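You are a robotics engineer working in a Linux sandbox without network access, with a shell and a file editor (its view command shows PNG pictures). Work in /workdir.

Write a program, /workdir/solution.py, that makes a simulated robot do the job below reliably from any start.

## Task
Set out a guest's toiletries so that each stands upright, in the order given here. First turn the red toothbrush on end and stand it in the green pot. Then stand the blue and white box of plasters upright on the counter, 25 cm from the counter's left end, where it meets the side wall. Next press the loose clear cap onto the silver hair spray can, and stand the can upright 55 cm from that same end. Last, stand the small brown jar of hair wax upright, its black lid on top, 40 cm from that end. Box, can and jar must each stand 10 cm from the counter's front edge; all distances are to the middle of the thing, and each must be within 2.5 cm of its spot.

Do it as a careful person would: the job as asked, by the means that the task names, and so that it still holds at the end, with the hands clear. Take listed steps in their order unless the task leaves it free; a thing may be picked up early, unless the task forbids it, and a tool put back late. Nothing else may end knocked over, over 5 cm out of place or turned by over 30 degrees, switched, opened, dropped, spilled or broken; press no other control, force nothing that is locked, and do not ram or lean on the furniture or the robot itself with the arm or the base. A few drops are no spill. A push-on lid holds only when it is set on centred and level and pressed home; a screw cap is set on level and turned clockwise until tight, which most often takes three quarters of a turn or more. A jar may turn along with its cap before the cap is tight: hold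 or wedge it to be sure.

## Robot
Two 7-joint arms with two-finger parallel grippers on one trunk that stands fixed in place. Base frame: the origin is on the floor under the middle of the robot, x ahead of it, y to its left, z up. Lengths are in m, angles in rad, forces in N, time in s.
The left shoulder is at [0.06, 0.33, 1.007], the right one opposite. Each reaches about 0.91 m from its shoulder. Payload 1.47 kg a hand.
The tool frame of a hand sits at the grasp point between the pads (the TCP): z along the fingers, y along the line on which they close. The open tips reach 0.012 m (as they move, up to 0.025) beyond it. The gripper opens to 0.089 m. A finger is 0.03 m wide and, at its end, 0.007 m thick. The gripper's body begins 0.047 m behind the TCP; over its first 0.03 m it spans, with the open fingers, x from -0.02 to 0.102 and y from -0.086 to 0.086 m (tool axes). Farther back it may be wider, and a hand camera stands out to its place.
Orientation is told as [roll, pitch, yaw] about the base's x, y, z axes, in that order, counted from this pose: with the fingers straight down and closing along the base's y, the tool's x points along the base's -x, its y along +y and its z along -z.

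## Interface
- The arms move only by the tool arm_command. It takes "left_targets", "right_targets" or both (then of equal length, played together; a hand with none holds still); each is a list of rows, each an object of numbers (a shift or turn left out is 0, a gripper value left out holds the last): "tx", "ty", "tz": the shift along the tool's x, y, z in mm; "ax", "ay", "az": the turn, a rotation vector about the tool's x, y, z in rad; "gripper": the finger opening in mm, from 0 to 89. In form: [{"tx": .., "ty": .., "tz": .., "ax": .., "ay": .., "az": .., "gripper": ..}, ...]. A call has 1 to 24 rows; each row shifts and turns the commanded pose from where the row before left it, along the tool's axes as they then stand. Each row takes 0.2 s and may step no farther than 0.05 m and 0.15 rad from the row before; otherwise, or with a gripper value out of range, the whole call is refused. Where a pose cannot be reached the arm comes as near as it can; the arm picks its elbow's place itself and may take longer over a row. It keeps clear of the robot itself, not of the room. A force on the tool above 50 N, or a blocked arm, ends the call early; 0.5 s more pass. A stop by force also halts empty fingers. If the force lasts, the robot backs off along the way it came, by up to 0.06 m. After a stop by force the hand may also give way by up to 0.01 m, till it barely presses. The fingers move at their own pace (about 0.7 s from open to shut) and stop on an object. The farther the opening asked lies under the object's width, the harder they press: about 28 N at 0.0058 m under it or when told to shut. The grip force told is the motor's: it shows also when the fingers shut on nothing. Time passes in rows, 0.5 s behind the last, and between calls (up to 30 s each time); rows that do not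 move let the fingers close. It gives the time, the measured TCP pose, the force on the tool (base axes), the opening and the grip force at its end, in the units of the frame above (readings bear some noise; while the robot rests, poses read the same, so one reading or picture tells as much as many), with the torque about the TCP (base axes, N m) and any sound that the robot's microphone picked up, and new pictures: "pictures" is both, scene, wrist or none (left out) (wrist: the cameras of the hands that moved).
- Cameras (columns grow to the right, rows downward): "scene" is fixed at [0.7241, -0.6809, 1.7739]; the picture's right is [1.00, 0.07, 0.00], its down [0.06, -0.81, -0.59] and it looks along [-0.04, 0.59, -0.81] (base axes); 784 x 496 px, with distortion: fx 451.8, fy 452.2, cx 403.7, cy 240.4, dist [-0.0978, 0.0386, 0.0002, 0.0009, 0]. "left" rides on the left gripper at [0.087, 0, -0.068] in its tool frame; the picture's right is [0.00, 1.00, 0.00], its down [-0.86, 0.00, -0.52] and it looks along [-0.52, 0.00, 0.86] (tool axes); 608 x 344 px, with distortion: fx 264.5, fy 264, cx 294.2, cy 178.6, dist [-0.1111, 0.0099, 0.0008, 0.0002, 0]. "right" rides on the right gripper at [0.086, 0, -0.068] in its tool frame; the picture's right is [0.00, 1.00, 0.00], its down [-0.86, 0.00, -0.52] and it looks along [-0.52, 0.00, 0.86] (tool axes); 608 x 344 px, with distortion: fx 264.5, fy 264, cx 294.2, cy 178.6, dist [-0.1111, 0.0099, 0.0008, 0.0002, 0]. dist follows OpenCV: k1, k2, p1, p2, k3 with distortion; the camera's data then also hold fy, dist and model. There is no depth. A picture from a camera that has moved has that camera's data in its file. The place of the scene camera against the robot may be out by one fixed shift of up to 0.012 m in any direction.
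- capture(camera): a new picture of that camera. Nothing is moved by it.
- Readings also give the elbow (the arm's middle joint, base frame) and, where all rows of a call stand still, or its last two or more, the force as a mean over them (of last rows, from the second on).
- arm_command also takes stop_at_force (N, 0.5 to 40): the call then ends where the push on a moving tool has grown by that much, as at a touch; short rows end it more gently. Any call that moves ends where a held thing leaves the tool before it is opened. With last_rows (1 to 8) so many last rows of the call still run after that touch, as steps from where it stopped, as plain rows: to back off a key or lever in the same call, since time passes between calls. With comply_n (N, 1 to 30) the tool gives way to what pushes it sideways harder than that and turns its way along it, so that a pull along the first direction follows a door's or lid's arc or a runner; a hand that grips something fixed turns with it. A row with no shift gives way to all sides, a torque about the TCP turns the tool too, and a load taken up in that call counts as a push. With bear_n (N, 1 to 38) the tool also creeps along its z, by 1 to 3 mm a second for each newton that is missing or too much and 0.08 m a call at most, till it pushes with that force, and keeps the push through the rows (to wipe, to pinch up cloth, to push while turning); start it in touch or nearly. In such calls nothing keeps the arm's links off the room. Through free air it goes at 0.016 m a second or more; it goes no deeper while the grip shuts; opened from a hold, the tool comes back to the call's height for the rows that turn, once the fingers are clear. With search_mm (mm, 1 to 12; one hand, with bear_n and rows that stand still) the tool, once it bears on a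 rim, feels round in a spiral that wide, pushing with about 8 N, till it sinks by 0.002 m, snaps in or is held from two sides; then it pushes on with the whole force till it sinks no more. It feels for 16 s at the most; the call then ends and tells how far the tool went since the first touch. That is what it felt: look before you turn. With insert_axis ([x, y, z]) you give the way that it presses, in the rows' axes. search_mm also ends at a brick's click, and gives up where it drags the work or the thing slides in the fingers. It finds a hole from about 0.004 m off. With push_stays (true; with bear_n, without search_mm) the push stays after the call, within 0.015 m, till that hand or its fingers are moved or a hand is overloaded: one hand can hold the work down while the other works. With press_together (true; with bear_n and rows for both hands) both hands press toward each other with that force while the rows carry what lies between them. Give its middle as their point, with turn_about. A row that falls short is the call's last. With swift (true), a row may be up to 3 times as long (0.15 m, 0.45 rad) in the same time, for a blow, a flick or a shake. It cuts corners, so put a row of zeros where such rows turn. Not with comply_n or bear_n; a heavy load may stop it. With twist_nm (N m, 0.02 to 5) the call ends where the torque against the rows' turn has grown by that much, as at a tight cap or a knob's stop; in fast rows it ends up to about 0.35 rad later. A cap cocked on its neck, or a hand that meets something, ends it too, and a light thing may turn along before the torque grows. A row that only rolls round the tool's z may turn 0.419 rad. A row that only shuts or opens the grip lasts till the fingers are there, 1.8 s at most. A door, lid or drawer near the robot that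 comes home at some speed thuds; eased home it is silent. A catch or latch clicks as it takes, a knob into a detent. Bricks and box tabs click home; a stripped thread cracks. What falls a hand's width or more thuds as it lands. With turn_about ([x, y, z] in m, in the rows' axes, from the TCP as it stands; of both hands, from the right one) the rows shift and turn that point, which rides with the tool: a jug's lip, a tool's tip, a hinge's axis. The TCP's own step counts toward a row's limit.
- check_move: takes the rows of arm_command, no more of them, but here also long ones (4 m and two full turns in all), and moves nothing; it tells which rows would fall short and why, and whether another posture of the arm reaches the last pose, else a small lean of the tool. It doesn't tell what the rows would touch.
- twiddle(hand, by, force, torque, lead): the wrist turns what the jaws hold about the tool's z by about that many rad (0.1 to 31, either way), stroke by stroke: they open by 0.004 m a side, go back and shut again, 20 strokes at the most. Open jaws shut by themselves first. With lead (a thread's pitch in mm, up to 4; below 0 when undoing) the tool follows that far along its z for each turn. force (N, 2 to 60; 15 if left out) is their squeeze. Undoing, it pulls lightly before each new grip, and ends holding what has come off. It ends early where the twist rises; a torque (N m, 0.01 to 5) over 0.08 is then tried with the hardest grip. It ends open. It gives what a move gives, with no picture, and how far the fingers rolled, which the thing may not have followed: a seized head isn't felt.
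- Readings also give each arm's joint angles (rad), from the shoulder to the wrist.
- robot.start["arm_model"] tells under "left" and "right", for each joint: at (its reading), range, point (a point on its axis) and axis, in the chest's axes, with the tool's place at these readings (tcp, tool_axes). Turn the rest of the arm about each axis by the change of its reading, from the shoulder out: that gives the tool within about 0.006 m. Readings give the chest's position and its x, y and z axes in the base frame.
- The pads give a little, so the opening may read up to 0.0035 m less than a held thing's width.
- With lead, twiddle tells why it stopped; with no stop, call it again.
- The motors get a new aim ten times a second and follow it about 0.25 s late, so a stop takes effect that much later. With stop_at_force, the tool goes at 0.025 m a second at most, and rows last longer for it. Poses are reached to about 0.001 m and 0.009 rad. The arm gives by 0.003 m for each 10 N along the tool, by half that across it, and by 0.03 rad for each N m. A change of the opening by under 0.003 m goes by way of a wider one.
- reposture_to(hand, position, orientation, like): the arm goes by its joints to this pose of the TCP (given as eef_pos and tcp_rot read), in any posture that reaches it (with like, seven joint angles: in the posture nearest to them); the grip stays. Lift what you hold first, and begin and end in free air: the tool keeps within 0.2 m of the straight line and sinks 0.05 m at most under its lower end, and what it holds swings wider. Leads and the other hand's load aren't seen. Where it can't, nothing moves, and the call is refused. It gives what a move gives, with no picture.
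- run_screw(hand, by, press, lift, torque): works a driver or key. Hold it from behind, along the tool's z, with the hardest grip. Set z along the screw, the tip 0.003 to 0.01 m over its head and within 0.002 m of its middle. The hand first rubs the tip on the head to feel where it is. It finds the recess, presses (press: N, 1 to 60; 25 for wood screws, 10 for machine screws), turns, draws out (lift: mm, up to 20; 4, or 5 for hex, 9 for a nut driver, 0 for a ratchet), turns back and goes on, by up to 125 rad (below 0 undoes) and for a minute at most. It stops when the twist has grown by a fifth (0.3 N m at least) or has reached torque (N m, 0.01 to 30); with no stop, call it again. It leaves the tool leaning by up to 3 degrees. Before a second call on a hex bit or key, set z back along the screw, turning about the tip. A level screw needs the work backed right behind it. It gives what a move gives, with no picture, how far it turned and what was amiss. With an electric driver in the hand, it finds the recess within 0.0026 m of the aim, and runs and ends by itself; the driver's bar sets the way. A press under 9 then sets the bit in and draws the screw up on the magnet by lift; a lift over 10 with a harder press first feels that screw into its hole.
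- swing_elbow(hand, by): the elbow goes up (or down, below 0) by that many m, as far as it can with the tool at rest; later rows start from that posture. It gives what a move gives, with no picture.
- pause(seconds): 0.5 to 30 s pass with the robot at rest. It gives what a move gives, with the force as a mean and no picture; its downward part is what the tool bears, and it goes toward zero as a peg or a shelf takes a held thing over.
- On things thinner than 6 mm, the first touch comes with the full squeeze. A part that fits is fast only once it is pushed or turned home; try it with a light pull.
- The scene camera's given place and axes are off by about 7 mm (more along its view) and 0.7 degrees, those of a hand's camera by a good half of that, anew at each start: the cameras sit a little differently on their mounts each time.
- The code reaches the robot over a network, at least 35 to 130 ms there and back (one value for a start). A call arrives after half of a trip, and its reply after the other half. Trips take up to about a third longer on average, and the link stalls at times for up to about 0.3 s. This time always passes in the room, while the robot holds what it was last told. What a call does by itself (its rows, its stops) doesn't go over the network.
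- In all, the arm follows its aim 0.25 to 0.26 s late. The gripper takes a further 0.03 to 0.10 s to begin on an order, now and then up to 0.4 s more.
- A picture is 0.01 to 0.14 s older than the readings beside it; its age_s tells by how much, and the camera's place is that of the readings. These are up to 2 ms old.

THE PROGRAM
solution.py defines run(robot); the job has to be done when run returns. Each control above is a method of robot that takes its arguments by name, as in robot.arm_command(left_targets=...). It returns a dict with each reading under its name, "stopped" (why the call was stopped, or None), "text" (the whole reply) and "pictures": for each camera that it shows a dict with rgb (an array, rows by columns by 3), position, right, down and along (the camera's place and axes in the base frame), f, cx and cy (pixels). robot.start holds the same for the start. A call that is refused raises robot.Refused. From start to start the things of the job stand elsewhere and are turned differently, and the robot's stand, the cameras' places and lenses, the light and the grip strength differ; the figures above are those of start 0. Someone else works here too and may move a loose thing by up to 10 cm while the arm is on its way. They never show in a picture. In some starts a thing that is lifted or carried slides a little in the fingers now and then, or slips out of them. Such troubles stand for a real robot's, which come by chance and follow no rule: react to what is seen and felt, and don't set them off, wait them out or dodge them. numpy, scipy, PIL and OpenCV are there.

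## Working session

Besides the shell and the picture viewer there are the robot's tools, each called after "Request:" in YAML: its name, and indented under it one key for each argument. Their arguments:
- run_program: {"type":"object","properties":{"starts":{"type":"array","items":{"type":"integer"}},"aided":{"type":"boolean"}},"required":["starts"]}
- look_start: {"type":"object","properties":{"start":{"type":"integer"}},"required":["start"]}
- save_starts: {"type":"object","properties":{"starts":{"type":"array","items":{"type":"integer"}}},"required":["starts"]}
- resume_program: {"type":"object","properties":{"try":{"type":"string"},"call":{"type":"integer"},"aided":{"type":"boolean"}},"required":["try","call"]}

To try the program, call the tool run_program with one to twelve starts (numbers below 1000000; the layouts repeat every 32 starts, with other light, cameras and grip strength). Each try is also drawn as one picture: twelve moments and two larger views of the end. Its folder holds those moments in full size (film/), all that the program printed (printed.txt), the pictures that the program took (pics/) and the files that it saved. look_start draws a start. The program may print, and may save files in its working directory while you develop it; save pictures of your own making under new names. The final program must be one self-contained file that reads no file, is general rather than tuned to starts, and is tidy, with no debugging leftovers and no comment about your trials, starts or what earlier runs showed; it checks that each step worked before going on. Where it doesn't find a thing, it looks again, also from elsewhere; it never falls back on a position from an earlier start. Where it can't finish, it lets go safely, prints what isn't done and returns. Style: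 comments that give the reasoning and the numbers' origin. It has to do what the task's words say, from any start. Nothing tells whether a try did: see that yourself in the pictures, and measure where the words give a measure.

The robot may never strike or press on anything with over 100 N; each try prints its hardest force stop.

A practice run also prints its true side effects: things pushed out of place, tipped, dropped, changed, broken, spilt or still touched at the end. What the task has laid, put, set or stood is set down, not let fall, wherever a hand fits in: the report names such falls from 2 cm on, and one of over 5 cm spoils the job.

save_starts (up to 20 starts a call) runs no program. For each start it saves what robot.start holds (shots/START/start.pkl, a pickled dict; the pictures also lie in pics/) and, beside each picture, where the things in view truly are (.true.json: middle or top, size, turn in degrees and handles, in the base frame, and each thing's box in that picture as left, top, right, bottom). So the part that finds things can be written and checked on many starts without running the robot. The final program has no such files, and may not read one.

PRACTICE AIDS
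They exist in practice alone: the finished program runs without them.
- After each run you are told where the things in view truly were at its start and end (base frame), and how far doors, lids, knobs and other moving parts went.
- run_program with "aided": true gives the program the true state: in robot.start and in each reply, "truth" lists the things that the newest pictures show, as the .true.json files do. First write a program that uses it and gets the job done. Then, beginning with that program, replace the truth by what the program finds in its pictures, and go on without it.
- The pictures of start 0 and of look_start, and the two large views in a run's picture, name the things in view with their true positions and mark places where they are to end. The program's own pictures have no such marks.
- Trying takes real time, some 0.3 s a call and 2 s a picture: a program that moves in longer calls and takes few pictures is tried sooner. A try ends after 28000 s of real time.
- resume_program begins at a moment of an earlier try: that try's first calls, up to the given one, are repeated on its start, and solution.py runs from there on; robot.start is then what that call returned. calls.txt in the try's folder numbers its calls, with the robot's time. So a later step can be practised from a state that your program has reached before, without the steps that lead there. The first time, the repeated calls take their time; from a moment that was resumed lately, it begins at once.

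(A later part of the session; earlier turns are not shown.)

View /workdir/runs/038_start178/film.png

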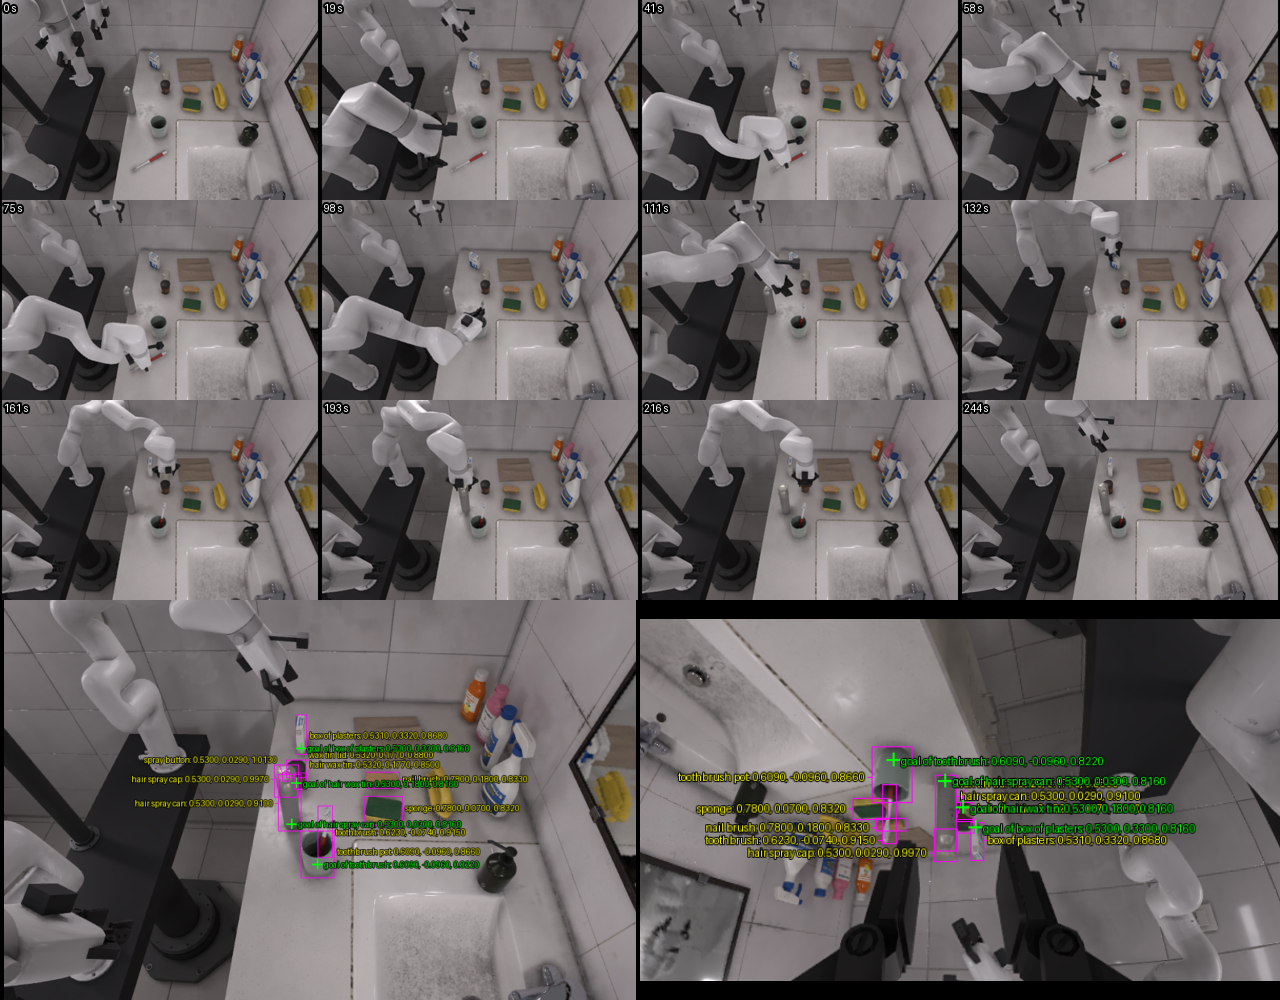

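```bash
cd /workdir/runs/038_start178; ls; sed -n 1,70p calls.txt | cut -c1-200; grep -c . /tmp/mb.txt; grep FAIL /tmp/mb.txt
```

```text
calls.txt
film
film.png
pics
printed.txt
solution.py
1 6.7 s arm_command
2 8.1 s arm_command
3 8.1 s capture
4 13.8 s arm_command
5 15.2 s arm_command
6 16.5 s reposture_to
7 16.6 s capture
8 19.1 s arm_command
9 19.2 s capture
10 33.5 s arm_command
11 35.7 s arm_command
12 38.1 s arm_command
13 38.2 s capture
14 38.4 s capture
15 40.8 s arm_command
16 40.9 s capture
17 41.1 s capture
18 42.3 s arm_command
19 45.2 s arm_command
20 45.2 s capture
21 46.5 s arm_command
22 47.9 s arm_command
23 48.7 s arm_command
24 49.9 s arm_command
25 52.5 s arm_command
26 53.3 s arm_command
27 54.5 s arm_command
28 57.8 s arm_command
29 57.8 s capture
30 60.4 s arm_command
31 60.5 s capture
32 64.2 s arm_command
33 66.6 s arm_command
34 66.7 s capture
35 66.9 s capture
36 69.3 s arm_command
37 69.4 s capture
38 69.6 s capture
39 70.8 s arm_command
40 73.7 s arm_command
41 73.8 s capture
42 75.0 s arm_command
43 76.5 s arm_command
44 77.3 s arm_command
45 78.2 s arm_command
46 81.9 s arm_command
47 87.3 s arm_command
48 90.1 s arm_command
49 90.9 s arm_command
50 91.0 s capture
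51 91.2 s capture
52 92.3 s arm_command
53 97.7 s arm_command
54 100.2 s arm_command
55 100.3 s capture
56 101.8 s arm_command
57 103.9 s arm_command
58 109.4 s arm_command
59 110.8 s arm_command
60 112.0 s reposture_to
61 112.1 s capture
62 117.7 s arm_command
63 118.9 s reposture_to
64 122.1 s arm_command
65 124.6 s arm_command
66 124.7 s capture
67 124.9 s capture
68 127.0 s arm_command
69 127.1 s capture
70 127.3 s capture
53
```

Request:
run_program:
  starts: [162,163,164,165,166,167,168,169,170,171,172,173]
  aided: false

```text
start 162: the program ran to its end; ended at 249 s after 130 calls; force stops 0; side effects: none; picture: runs/039_start162/film.png
truly, at the start (base frame, m): toothbrush middle [0.51, -0.4, 0.824], turned -159.0 degrees; toothbrush pot top [0.508, -0.21, 0.822], turned 59.0 degrees; box of plasters middle [0.524, 0.403, 0.868], turned -40.0 degrees; short counter top [0.765, 0.22, 0.816], turned -90.0 degrees; hair spray can middle [0.396, 0.011, 0.91], turned 91.0 degrees; hair wax tin middle [0.58, 0.13, 0.85], turned -90.0 degrees; spray button middle [0.396, 0.011, 1.013], slid to -0.0 (shut 0.0, open 0.003); wax tin lid middle [0.58, 0.13, 0.88], turned -90.0 degrees; toothbrush pot middle [0.508, -0.21, 0.866], turned 59.0 degrees; hair spray cap middle [0.58, 0.23, 0.846], turned -90.0 degrees
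truly, at the end (base frame, m): toothbrush middle [0.514, -0.185, 0.916], turned 76.0 degrees; toothbrush pot top [0.508, -0.21, 0.822], turned 59.0 degrees; box of plasters middle [0.48, 0.286, 0.868], turned -90.0 degrees; short counter top [0.765, 0.22, 0.816], turned -90.0 degrees; hair spray can middle [0.481, -0.016, 0.91], turned 91.0 degrees; hair wax tin middle [0.48, 0.132, 0.85], turned -90.0 degrees; spray button middle [0.481, -0.016, 1.013], slid to -0.0 (shut 0.0, open 0.003); hair spray cap middle [0.481, -0.016, 0.997], turned -178.0 degrees; wax tin lid middle [0.48, 0.132, 0.88], turned -90.0 degrees; nail brush middle [0.73, 0.13, 0.833], turned -5.0 degrees; sponge middle [0.73, 0.02, 0.832]; toothbrush pot middle [0.508, -0.21, 0.866], turned 59.0 degrees
truly, parts that move: spray button slides from 0 (shut) to 3 (open) mm: -0 at the start, -0 to -0 on the way, -0 at the end; left cupboard door turns from 0 (shut) to 95 (open) degrees: 0 at the start, 0 to 0 on the way, 0 at the end; top towel drawer slides from 0 (shut) to 400 (open) mm: 0 at the start, 0 to 0 on the way, 0 at the end; second towel drawer slides from 0 (shut) to 400 (open) mm: 0 at the start, 0 to 0 on the way, 0 at the end
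Done: the toothbrush stands in the pot, and box, capped can and jar stand on their spots.

start 163: the program ran to its end; ended at 237 s after 123 calls; force stops 0; side effects: none; picture: runs/039_start163/film.png
truly, at the start (base frame, m): toothbrush middle [0.521, -0.362, 0.824], turned -90.0 degrees; toothbrush pot top [0.432, -0.2, 0.822], turned 109.0 degrees; box of plasters middle [0.561, 0.476, 0.868], turned -40.0 degrees; short counter top [0.765, 0.22, 0.816], turned -90.0 degrees; hair spray can middle [0.503, 0.109, 0.91], turned 73.0 degrees; hair wax tin middle [0.58, 0.13, 0.85], turned -90.0 degrees; spray button middle [0.503, 0.109, 1.013], slid to -0.0 (shut 0.0, open 0.003); toothbrush pot middle [0.432, -0.2, 0.866], turned 109.0 degrees; wax tin lid middle [0.58, 0.13, 0.88], turned -90.0 degrees; hair spray cap middle [0.58, 0.23, 0.846], turned -90.0 degrees
truly, at the end (base frame, m): toothbrush middle [0.438, -0.175, 0.916], turned 77.0 degrees; box of plasters middle [0.481, 0.276, 0.868], turned 90.0 degrees; short counter top [0.765, 0.22, 0.816], turned -90.0 degrees; hair spray can middle [0.479, -0.021, 0.91], turned 73.0 degrees; hair wax tin middle [0.481, 0.129, 0.85], turned -75.0 degrees; spray button middle [0.479, -0.021, 1.013], slid to -0.0 (shut 0.0, open 0.003); hair spray cap middle [0.479, -0.021, 0.997], turned -105.0 degrees; wax tin lid middle [0.481, 0.129, 0.88], turned -75.0 degrees; nail brush middle [0.73, 0.13, 0.833], turned -5.0 degrees; toothbrush pot middle [0.432, -0.2, 0.866], turned 109.0 degrees; sponge middle [0.73, 0.02, 0.832]
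truly, parts that move: spray button slides from 0 (shut) to 3 (open) mm: -0 at the start, -0 to -0 on the way, -0 at the end; drain stopper slides from 0 (shut) to 11 (open) mm: -0 at the start, -0 to -0 on the way, -0 at the end; left cupboard door turns from 0 (shut) to 95 (open) degrees: 0 at the start, 0 to 0 on the way, 0 at the end; top towel drawer slides from 0 (shut) to 400 (open) mm: 0 at the start, 0 to 0 on the way, 0 at the end; second towel drawer slides from 0 (shut) to 400 (open) mm: 0 at the start, 0 to 0 on the way, 0 at the end
Done: the toothbrush stands in the pot, and box, capped can and jar stand on their spots.

start 164: the program ran to its end; ended at 218 s after 124 calls; force stops 0; side effects: none; picture: runs/039_start164/film.png
truly, at the start (base frame, m): toothbrush middle [0.574, -0.319, 0.824], turned 39.0 degrees; toothbrush pot top [0.535, -0.159, 0.822], turned 32.0 degrees; box of plasters middle [0.411, 0.365, 0.868], turned -40.0 degrees; short counter top [0.765, 0.27, 0.816], turned -90.0 degrees; hair spray can middle [0.493, 0.071, 0.91], turned -133.0 degrees; hair wax tin middle [0.58, 0.18, 0.85], turned -90.0 degrees; spray button middle [0.493, 0.071, 1.013], slid to -0.0 (shut 0.0, open 0.003); toothbrush pot middle [0.535, -0.159, 0.866], turned 32.0 degrees; wax tin lid middle [0.58, 0.18, 0.88], turned -90.0 degrees; hair spray cap middle [0.58, 0.28, 0.846], turned -90.0 degrees
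truly, at the end (base frame, m): toothbrush middle [0.539, -0.134, 0.916], turned 77.0 degrees; toothbrush pot top [0.535, -0.159, 0.822], turned 32.0 degrees; box of plasters middle [0.48, 0.334, 0.868], turned -90.0 degrees; short counter top [0.765, 0.27, 0.816], turned -90.0 degrees; hair spray can middle [0.481, 0.028, 0.91], turned -133.0 degrees; hair wax tin middle [0.48, 0.181, 0.85], turned -90.0 degrees; spray button middle [0.481, 0.028, 1.013], slid to -0.0 (shut 0.0, open 0.003); hair spray cap middle [0.481, 0.028, 0.997], turned -179.0 degrees; wax tin lid middle [0.48, 0.181, 0.88], turned -90.0 degrees; nail brush middle [0.73, 0.18, 0.833], turned -5.0 degrees; sponge middle [0.73, 0.07, 0.832]
truly, parts that move: spray button slides from 0 (shut) to 3 (open) mm: -0 at the start, -0 to -0 on the way, -0 at the end; soap pump slides from 0 (shut) to 15 (open) mm: -0 at the start, -0 to -0 on the way, -0 at the end; drain stopper slides from 0 (shut) to 11 (open) mm: -0 at the start, -0 to -0 on the way, -0 at the end; top towel drawer slides from 0 (shut) to 400 (open) mm: 0 at the start, 0 to 0 on the way, 0 at the end; second towel drawer slides from 0 (shut) to 400 (open) mm: 0 at the start, 0 to 0 on the way, 0 at the end
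Done: the toothbrush stands in the pot, and box, capped can and jar stand on their spots.

start 165: the program ran to its end; ended at 225 s after 127 calls; force stops 0; side effects: none; picture: runs/039_start165/film.png
truly, at the start (base frame, m): toothbrush middle [0.473, -0.275, 0.824], turned 163.0 degrees; toothbrush pot top [0.44, -0.084, 0.822], turned -156.0 degrees; box of plasters middle [0.528, 0.422, 0.868], turned -40.0 degrees; short counter top [0.765, 0.27, 0.816], turned -90.0 degrees; hair spray can middle [0.426, 0.073, 0.91], turned -43.0 degrees; hair wax tin middle [0.58, 0.18, 0.85], turned -90.0 degrees; spray button middle [0.426, 0.073, 1.013], slid to -0.0 (shut 0.0, open 0.003); toothbrush pot middle [0.44, -0.084, 0.866], turned -156.0 degrees; wax tin lid middle [0.58, 0.18, 0.88], turned -90.0 degrees; hair spray cap middle [0.58, 0.28, 0.846], turned -90.0 degrees
truly, at the end (base frame, m): toothbrush middle [0.42, -0.068, 0.915], turned 139.0 degrees; toothbrush pot top [0.44, -0.084, 0.822], turned -156.0 degrees; box of plasters middle [0.481, 0.332, 0.868], turned -90.0 degrees; short counter top [0.765, 0.27, 0.816], turned -90.0 degrees; hair spray can middle [0.481, 0.031, 0.91], turned -43.0 degrees; hair wax tin middle [0.481, 0.179, 0.85], turned -90.0 degrees; spray button middle [0.481, 0.031, 1.013], slid to -0.0 (shut 0.0, open 0.003); hair spray cap middle [0.481, 0.031, 0.997], turned -179.0 degrees; wax tin lid middle [0.481, 0.179, 0.88], turned -90.0 degrees; toothbrush pot middle [0.44, -0.084, 0.866], turned -156.0 degrees; nail brush middle [0.73, 0.18, 0.833], turned -5.0 degrees; sponge middle [0.73, 0.07, 0.832]
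truly, parts that move: spray button slides from 0 (shut) to 3 (open) mm: -0 at the start, -0 to -0 on the way, -0 at the end; left cupboard door turns from 0 (shut) to 95 (open) degrees: 0 at the start, 0 to 0 on the way, 0 at the end; top towel drawer slides from 0 (shut) to 400 (open) mm: 0 at the start, 0 to 0 on the way, 0 at the end; second towel drawer slides from 0 (shut) to 400 (open) mm: 0 at the start, 0 to 0 on the way, 0 at the end
Done: the toothbrush stands in the pot, and box, capped can and jar stand on their spots.

start 166: the program ran to its end; ended at 268 s after 149 calls; force stops 0; side effects: none; picture: runs/039_start166/film.png
truly, at the start (base frame, m): toothbrush middle [0.386, -0.061, 0.824], turned 63.0 degrees; box of plasters middle [0.475, 0.381, 0.868], turned -40.0 degrees; short counter top [0.715, 0.27, 0.816], turned -90.0 degrees; hair spray can middle [0.537, 0.052, 0.91], turned 179.0 degrees; hair wax tin middle [0.53, 0.18, 0.85], turned -90.0 degrees; spray button middle [0.537, 0.052, 1.013], slid to -0.0 (shut 0.0, open 0.003); toothbrush pot middle [0.525, -0.042, 0.866], turned 68.0 degrees; wax tin lid middle [0.53, 0.18, 0.88], turned -90.0 degrees; hair spray cap middle [0.53, 0.28, 0.846], turned -90.0 degrees; sponge middle [0.68, 0.07, 0.832]
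truly, at the end (base frame, m): toothbrush middle [0.549, -0.034, 0.915], turned 19.0 degrees; toothbrush pot top [0.525, -0.042, 0.822], turned 68.0 degrees; box of plasters middle [0.431, 0.327, 0.868], turned -90.0 degrees; short counter top [0.715, 0.27, 0.816], turned -90.0 degrees; hair spray can middle [0.431, 0.03, 0.91], turned 179.0 degrees; hair wax tin middle [0.431, 0.179, 0.85], turned -90.0 degrees; spray button middle [0.431, 0.03, 1.013], slid to -0.0 (shut 0.0, open 0.003); hair spray cap middle [0.431, 0.03, 0.997], turned -89.0 degrees; wax tin lid middle [0.431, 0.179, 0.88], turned -90.0 degrees; toothbrush pot middle [0.525, -0.042, 0.866], turned 68.0 degrees; nail brush middle [0.68, 0.18, 0.833], turned -5.0 degrees; sponge middle [0.68, 0.07, 0.832]
truly, parts that move: spray button slides from 0 (shut) to 3 (open) mm: -0 at the start, -0 to -0 on the way, -0 at the end; top towel drawer slides from 0 (shut) to 400 (open) mm: 0 at the start, 0 to 0 on the way, 0 at the end; left cupboard door turns from 0 (shut) to 95 (open) degrees: 0 at the start, 0 to 0 on the way, 0 at the end; soap pump slides from 0 (shut) to 15 (open) mm: -0 at the start, -0 to -0 on the way, -0 at the end; second towel drawer slides from 0 (shut) to 400 (open) mm: 0 at the start, 0 to 0 on the way, 0 at the end
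Starting anew, as the brush slipped out of the fingers.
Done: the toothbrush stands in the pot, and box, capped can and jar stand on their spots.

start 167: the program ran to its end; ended at 288 s after 163 calls; force stops 0; side effects: none; picture: runs/039_start167/film.png
truly, at the start (base frame, m): toothbrush middle [0.518, -0.35, 0.824], turned -113.0 degrees; toothbrush pot top [0.647, -0.33, 0.822], turned -77.0 degrees; box of plasters middle [0.568, 0.36, 0.868], turned -40.0 degrees; short counter top [0.815, 0.17, 0.816], turned -90.0 degrees; hair spray can middle [0.464, -0.047, 0.91], turned 118.0 degrees; hair wax tin middle [0.63, 0.08, 0.85], turned -90.0 degrees; spray button middle [0.464, -0.047, 1.013], slid to -0.0 (shut 0.0, open 0.003); wax tin lid middle [0.63, 0.08, 0.88], turned -90.0 degrees; hair spray cap middle [0.63, 0.18, 0.846], turned -90.0 degrees
truly, at the end (base frame, m): toothbrush middle [0.67, -0.342, 0.916], turned -21.0 degrees; toothbrush pot top [0.647, -0.33, 0.822], turned -77.0 degrees; box of plasters middle [0.529, 0.228, 0.868], turned -90.0 degrees; short counter top [0.815, 0.17, 0.816], turned -90.0 degrees; hair spray can middle [0.53, -0.069, 0.91], turned 118.0 degrees; hair wax tin middle [0.531, 0.078, 0.85], turned -90.0 degrees; spray button middle [0.53, -0.069, 1.013], slid to -0.0 (shut 0.0, open 0.003); hair spray cap middle [0.53, -0.069, 0.997], turned -179.0 degrees; wax tin lid middle [0.531, 0.078, 0.88], turned -90.0 degrees; nail brush middle [0.78, 0.08, 0.833], turned -5.0 degrees; sponge middle [0.78, -0.03, 0.832]
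truly, parts that move: spray button slides from 0 (shut) to 3 (open) mm: -0 at the start, -0 to -0 on the way, -0 at the end; soap pump slides from 0 (shut) to 15 (open) mm: -0 at the start, -0 to -0 on the way, -0 at the end; left cupboard door turns from 0 (shut) to 95 (open) degrees: 0 at the start, 0 to 0 on the way, 0 at the end; top towel drawer slides from 0 (shut) to 400 (open) mm: 0 at the start, 0 to 0 on the way, 0 at the end; drain stopper slides from 0 (shut) to 11 (open) mm: -0 at the start, -0 to -0 on the way, -0 at the end; second towel drawer slides from 0 (shut) to 400 (open) mm: 0 at the start, 0 to 0 on the way, 0 at the end
Starting anew, as the brush has moved.
Done: the toothbrush stands in the pot, and box, capped can and jar stand on their spots.

start 168: the program ran to its end; ended at 238 s after 128 calls; force stops 0; side effects: none; picture: runs/039_start168/film.png
truly, at the start (base frame, m): toothbrush middle [0.448, -0.154, 0.824], turned 24.0 degrees; toothbrush pot top [0.543, -0.419, 0.822], turned 127.0 degrees; box of plasters middle [0.542, 0.31, 0.868], turned -40.0 degrees; short counter top [0.765, 0.17, 0.816], turned -90.0 degrees; hair spray can middle [0.41, 0.073, 0.91], turned 25.0 degrees; hair wax tin middle [0.58, 0.08, 0.85], turned -90.0 degrees; spray button middle [0.41, 0.073, 1.013], slid to -0.0 (shut 0.0, open 0.003); wax tin lid middle [0.58, 0.08, 0.88], turned -90.0 degrees; hair spray cap middle [0.58, 0.18, 0.846], turned -90.0 degrees; toothbrush pot middle [0.543, -0.419, 0.866], turned 127.0 degrees
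truly, at the end (base frame, m): toothbrush middle [0.538, -0.444, 0.916], turned -104.0 degrees; toothbrush pot top [0.543, -0.419, 0.822], turned 127.0 degrees; box of plasters middle [0.481, 0.234, 0.868], turned -90.0 degrees; short counter top [0.765, 0.17, 0.816], turned -90.0 degrees; hair spray can middle [0.479, -0.066, 0.91], turned 40.0 degrees; hair wax tin middle [0.482, 0.083, 0.85], turned -90.0 degrees; spray button middle [0.479, -0.066, 1.013], slid to -0.0 (shut 0.0, open 0.003); hair spray cap middle [0.479, -0.066, 0.997], turned 30.0 degrees; wax tin lid middle [0.482, 0.083, 0.88], turned -90.0 degrees; toothbrush pot middle [0.543, -0.419, 0.866], turned 127.0 degrees; nail brush middle [0.73, 0.08, 0.833], turned -5.0 degrees; sponge middle [0.73, -0.03, 0.832]
truly, parts that move: spray button slides from 0 (shut) to 3 (open) mm: -0 at the start, -0 to -0 on the way, -0 at the end; top towel drawer slides from 0 (shut) to 400 (open) mm: 0 at the start, 0 to 0 on the way, 0 at the end; left cupboard door turns from 0 (shut) to 95 (open) degrees: 0 at the start, 0 to 0 on the way, 0 at the end; soap pump slides from 0 (shut) to 15 (open) mm: -0 at the start, -0 to -0 on the way, -0 at the end; second towel drawer slides from 0 (shut) to 400 (open) mm: 0 at the start, 0 to 0 on the way, 0 at the end
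Done: the toothbrush stands in the pot, and box, capped can and jar stand on their spots.

start 169: the program ran to its end; ended at 251 s after 132 calls; force stops 0; side effects: none; picture: runs/039_start169/film.png
truly, at the start (base frame, m): toothbrush middle [0.498, -0.327, 0.824], turned -74.0 degrees; toothbrush pot top [0.613, -0.361, 0.822], turned -141.0 degrees; box of plasters middle [0.482, 0.391, 0.868], turned -40.0 degrees; short counter top [0.815, 0.17, 0.816], turned -90.0 degrees; hair spray can middle [0.606, -0.11, 0.91], turned -179.0 degrees; hair wax tin middle [0.63, 0.08, 0.85], turned -90.0 degrees; spray button middle [0.606, -0.11, 1.013], slid to -0.0 (shut 0.0, open 0.003); wax tin lid middle [0.63, 0.08, 0.88], turned -90.0 degrees; toothbrush pot middle [0.613, -0.361, 0.866], turned -141.0 degrees
truly, at the end (base frame, m): toothbrush middle [0.625, -0.384, 0.915], turned -53.0 degrees; toothbrush pot top [0.613, -0.361, 0.822], turned -141.0 degrees; box of plasters middle [0.531, 0.232, 0.868], turned -90.0 degrees; short counter top [0.815, 0.17, 0.816], turned -90.0 degrees; hair spray can middle [0.531, -0.069, 0.91], turned -134.0 degrees; hair wax tin middle [0.529, 0.082, 0.85], turned -60.0 degrees; spray button middle [0.531, -0.069, 1.013], slid to -0.0 (shut 0.0, open 0.003); hair spray cap middle [0.531, -0.069, 0.997], turned -150.0 degrees; wax tin lid middle [0.529, 0.082, 0.88], turned -60.0 degrees; nail brush middle [0.78, 0.08, 0.833], turned -5.0 degrees; sponge middle [0.78, -0.03, 0.832]; toothbrush pot middle [0.613, -0.361, 0.866], turned -141.0 degrees
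truly, parts that move: spray button slides from 0 (shut) to 3 (open) mm: -0 at the start, -0 to -0 on the way, -0 at the end; left cupboard door turns from 0 (shut) to 95 (open) degrees: 0 at the start, 0 to 0 on the way, 0 at the end; soap pump slides from 0 (shut) to 15 (open) mm: -0 at the start, -0 to -0 on the way, -0 at the end; top towel drawer slides from 0 (shut) to 400 (open) mm: 0 at the start, 0 to 0 on the way, 0 at the end; second towel drawer slides from 0 (shut) to 400 (open) mm: 0 at the start, 0 to 0 on the way, 0 at the end
Starting anew, as the brush has moved.
Done: the toothbrush stands in the pot, and box, capped can and jar stand on their spots.

start 170: the program ran to its end; ended at 242 s after 127 calls; force stops 0; side effects: none; picture: runs/039_start170/film.png
truly, at the start (base frame, m): toothbrush middle [0.421, -0.072, 0.824], turned 91.0 degrees; toothbrush pot top [0.556, -0.305, 0.822], turned -171.0 degrees; box of plasters middle [0.454, 0.41, 0.868], turned -40.0 degrees; short counter top [0.765, 0.27, 0.816], turned -90.0 degrees; hair spray can middle [0.621, -0.022, 0.91], turned 98.0 degrees; hair wax tin middle [0.58, 0.18, 0.85], turned -90.0 degrees; spray button middle [0.621, -0.022, 1.013], slid to -0.0 (shut 0.0, open 0.003); wax tin lid middle [0.58, 0.18, 0.88], turned -90.0 degrees; hair spray cap middle [0.58, 0.28, 0.846], turned -90.0 degrees; toothbrush pot middle [0.556, -0.305, 0.866], turned -171.0 degrees
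truly, at the end (base frame, m): toothbrush middle [0.557, -0.279, 0.915], turned 93.0 degrees; toothbrush pot top [0.556, -0.305, 0.822], turned -171.0 degrees; box of plasters middle [0.481, 0.334, 0.868], turned -90.0 degrees; short counter top [0.765, 0.27, 0.816], turned -90.0 degrees; hair spray can middle [0.481, 0.032, 0.91], turned 143.0 degrees; hair wax tin middle [0.48, 0.182, 0.85], turned -90.0 degrees; spray button middle [0.481, 0.032, 1.013], slid to -0.0 (shut 0.0, open 0.003); hair spray cap middle [0.481, 0.032, 0.997], turned 165.0 degrees; wax tin lid middle [0.48, 0.182, 0.88], turned -90.0 degrees; nail brush middle [0.73, 0.18, 0.833], turned -5.0 degrees; toothbrush pot middle [0.556, -0.305, 0.866], turned -171.0 degrees; sponge middle [0.73, 0.07, 0.832]
truly, parts that move: spray button slides from 0 (shut) to 3 (open) mm: -0 at the start, -0 to -0 on the way, -0 at the end; top towel drawer slides from 0 (shut) to 400 (open) mm: 0 at the start, 0 to 0 on the way, 0 at the end; left cupboard door turns from 0 (shut) to 95 (open) degrees: 0 at the start, 0 to 0 on the way, 0 at the end; second towel drawer slides from 0 (shut) to 400 (open) mm: 0 at the start, 0 to 0 on the way, 0 at the end; soap pump slides from 0 (shut) to 15 (open) mm: -0 at the start, -0 to -0 on the way, -0 at the end
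Done: the toothbrush stands in the pot, and box, capped can and jar stand on their spots.

start 171: the program ran to its end; ended at 226 s after 124 calls; force stops 0; side effects: none; picture: runs/039_start171/film.png
truly, at the start (base frame, m): toothbrush middle [0.583, -0.316, 0.824], turned 121.0 degrees; toothbrush pot top [0.54, -0.142, 0.822], turned 129.0 degrees; box of plasters middle [0.481, 0.218, 0.868], turned -40.0 degrees; short counter top [0.765, 0.27, 0.816], turned -90.0 degrees; hair spray can middle [0.49, 0.115, 0.91], turned 143.0 degrees; hair wax tin middle [0.58, 0.18, 0.85], turned -90.0 degrees; spray button middle [0.49, 0.115, 1.013], slid to -0.0 (shut 0.0, open 0.003); toothbrush pot middle [0.54, -0.142, 0.866], turned 129.0 degrees; wax tin lid middle [0.58, 0.18, 0.88], turned -90.0 degrees; hair spray cap middle [0.58, 0.28, 0.846], turned -90.0 degrees
truly, at the end (base frame, m): toothbrush middle [0.533, -0.118, 0.915], turned 105.0 degrees; toothbrush pot top [0.54, -0.142, 0.822], turned 129.0 degrees; box of plasters middle [0.48, 0.336, 0.868], turned -90.0 degrees; short counter top [0.765, 0.27, 0.816], turned -90.0 degrees; hair spray can middle [0.48, 0.034, 0.91], turned 143.0 degrees; hair wax tin middle [0.481, 0.183, 0.85], turned -75.0 degrees; spray button middle [0.48, 0.034, 1.013], slid to -0.0 (shut 0.0, open 0.003); hair spray cap middle [0.48, 0.034, 0.997], turned 16.0 degrees; wax tin lid middle [0.481, 0.183, 0.88], turned -75.0 degrees; nail brush middle [0.73, 0.18, 0.833], turned -5.0 degrees; sponge middle [0.73, 0.07, 0.832]; toothbrush pot middle [0.54, -0.142, 0.866], turned 129.0 degrees
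truly, parts that move: spray button slides from 0 (shut) to 3 (open) mm: -0 at the start, -0 to -0 on the way, -0 at the end; drain stopper slides from 0 (shut) to 11 (open) mm: -0 at the start, -0 to -0 on the way, -0 at the end; soap pump slides from 0 (shut) to 15 (open) mm: -0 at the start, -0 to -0 on the way, -0 at the end; left cupboard door turns from 0 (shut) to 95 (open) degrees: 0 at the start, 0 to 0 on the way, 0 at the end; top towel drawer slides from 0 (shut) to 400 (open) mm: 0 at the start, 0 to 0 on the way, 0 at the end; second towel drawer slides from 0 (shut) to 400 (open) mm: 0 at the start, 0 to 0 on the way, 0 at the end
Done: the toothbrush stands in the pot, and box, capped can and jar stand on their spots.

start 172: the program ran to its end; ended at 224 s after 127 calls; force stops 0; side effects: none; picture: runs/039_start172/film.png
truly, at the start (base frame, m): toothbrush middle [0.498, -0.113, 0.824], turned 94.0 degrees; toothbrush pot top [0.636, -0.237, 0.822], turned -62.0 degrees; box of plasters middle [0.651, 0.391, 0.868], turned -40.0 degrees; short counter top [0.815, 0.27, 0.816], turned -90.0 degrees; hair spray can middle [0.54, 0.025, 0.91], turned 93.0 degrees; hair wax tin middle [0.63, 0.18, 0.85], turned -90.0 degrees; spray button middle [0.54, 0.025, 1.013], slid to -0.0 (shut 0.0, open 0.003); toothbrush pot middle [0.636, -0.237, 0.866], turned -62.0 degrees
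truly, at the end (base frame, m): toothbrush middle [0.655, -0.22, 0.915], turned 48.0 degrees; toothbrush pot top [0.636, -0.237, 0.822], turned -62.0 degrees; box of plasters middle [0.534, 0.33, 0.868], turned -120.0 degrees; short counter top [0.815, 0.27, 0.816], turned -90.0 degrees; hair spray can middle [0.533, 0.028, 0.91], turned 93.0 degrees; hair wax tin middle [0.532, 0.178, 0.85], turned -90.0 degrees; spray button middle [0.533, 0.028, 1.013], slid to -0.0 (shut 0.0, open 0.003); hair spray cap middle [0.533, 0.028, 0.997], turned 30.0 degrees; wax tin lid middle [0.532, 0.178, 0.88], turned -90.0 degrees; nail brush middle [0.78, 0.18, 0.833], turned -5.0 degrees; sponge middle [0.78, 0.07, 0.832]
truly, parts that move: spray button slides from 0 (shut) to 3 (open) mm: -0 at the start, -0 to -0 on the way, -0 at the end; left cupboard door turns from 0 (shut) to 95 (open) degrees: 0 at the start, 0 to 0 on the way, 0 at the end; top towel drawer slides from 0 (shut) to 400 (open) mm: 0 at the start, 0 to 0 on the way, 0 at the end; soap pump slides from 0 (shut) to 15 (open) mm: -0 at the start, -0 to -0 on the way, -0 at the end; drain stopper slides from 0 (shut) to 11 (open) mm: -0 at the start, -0 to -0 on the way, -0 at the end; second towel drawer slides from 0 (shut) to 400 (open) mm: 0 at the start, 0 to 0 on the way, 0 at the end
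Done: the toothbrush stands in the pot, and box, capped can and jar stand on their spots.

start 173: the program ran to its end; ended at 223 s after 126 calls; force stops 0; side effects: none; picture: runs/039_start173/film.png
truly, at the start (base frame, m): toothbrush middle [0.438, -0.424, 0.824], turned 96.0 degrees; toothbrush pot top [0.607, -0.209, 0.822], turned -28.0 degrees; box of plasters middle [0.565, 0.319, 0.868], turned -40.0 degrees; short counter top [0.765, 0.22, 0.816], turned -90.0 degrees; hair spray can middle [0.446, 0.07, 0.91], turned -54.0 degrees; hair wax tin middle [0.58, 0.13, 0.85], turned -90.0 degrees; spray button middle [0.446, 0.07, 1.013], slid to -0.0 (shut 0.0, open 0.003); wax tin lid middle [0.58, 0.13, 0.88], turned -90.0 degrees; hair spray cap middle [0.58, 0.23, 0.846], turned -90.0 degrees; toothbrush pot middle [0.607, -0.209, 0.866], turned -28.0 degrees
truly, at the end (base frame, m): toothbrush middle [0.615, -0.184, 0.915], turned 76.0 degrees; toothbrush pot top [0.607, -0.209, 0.822], turned -28.0 degrees; box of plasters middle [0.478, 0.279, 0.868], turned -90.0 degrees; short counter top [0.765, 0.22, 0.816], turned -90.0 degrees; hair spray can middle [0.479, -0.02, 0.91], turned -23.0 degrees; hair wax tin middle [0.48, 0.132, 0.85], turned -75.0 degrees; spray button middle [0.479, -0.02, 1.013], slid to -0.0 (shut 0.0, open 0.003); hair spray cap middle [0.479, -0.02, 0.997], turned -147.0 degrees; wax tin lid middle [0.48, 0.132, 0.88], turned -75.0 degrees; nail brush middle [0.73, 0.13, 0.833], turned -5.0 degrees; sponge middle [0.73, 0.02, 0.832]
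truly, parts that move: spray button slides from 0 (shut) to 3 (open) mm: -0 at the start, -0 to -0 on the way, -0 at the end; left cupboard door turns from 0 (shut) to 95 (open) degrees: 0 at the start, 0 to 0 on the way, 0 at the end; soap pump slides from 0 (shut) to 15 (open) mm: -0 at the start, -0 to -0 on the way, -0 at the end; top towel drawer slides from 0 (shut) to 400 (open) mm: 0 at the start, 0 to 0 on the way, 0 at the end; second towel drawer slides from 0 (shut) to 400 (open) mm: 0 at the start, 0 to 0 on the way, 0 at the end
Done: the toothbrush stands in the pot, and box, capped can and jar stand on their spots.
```

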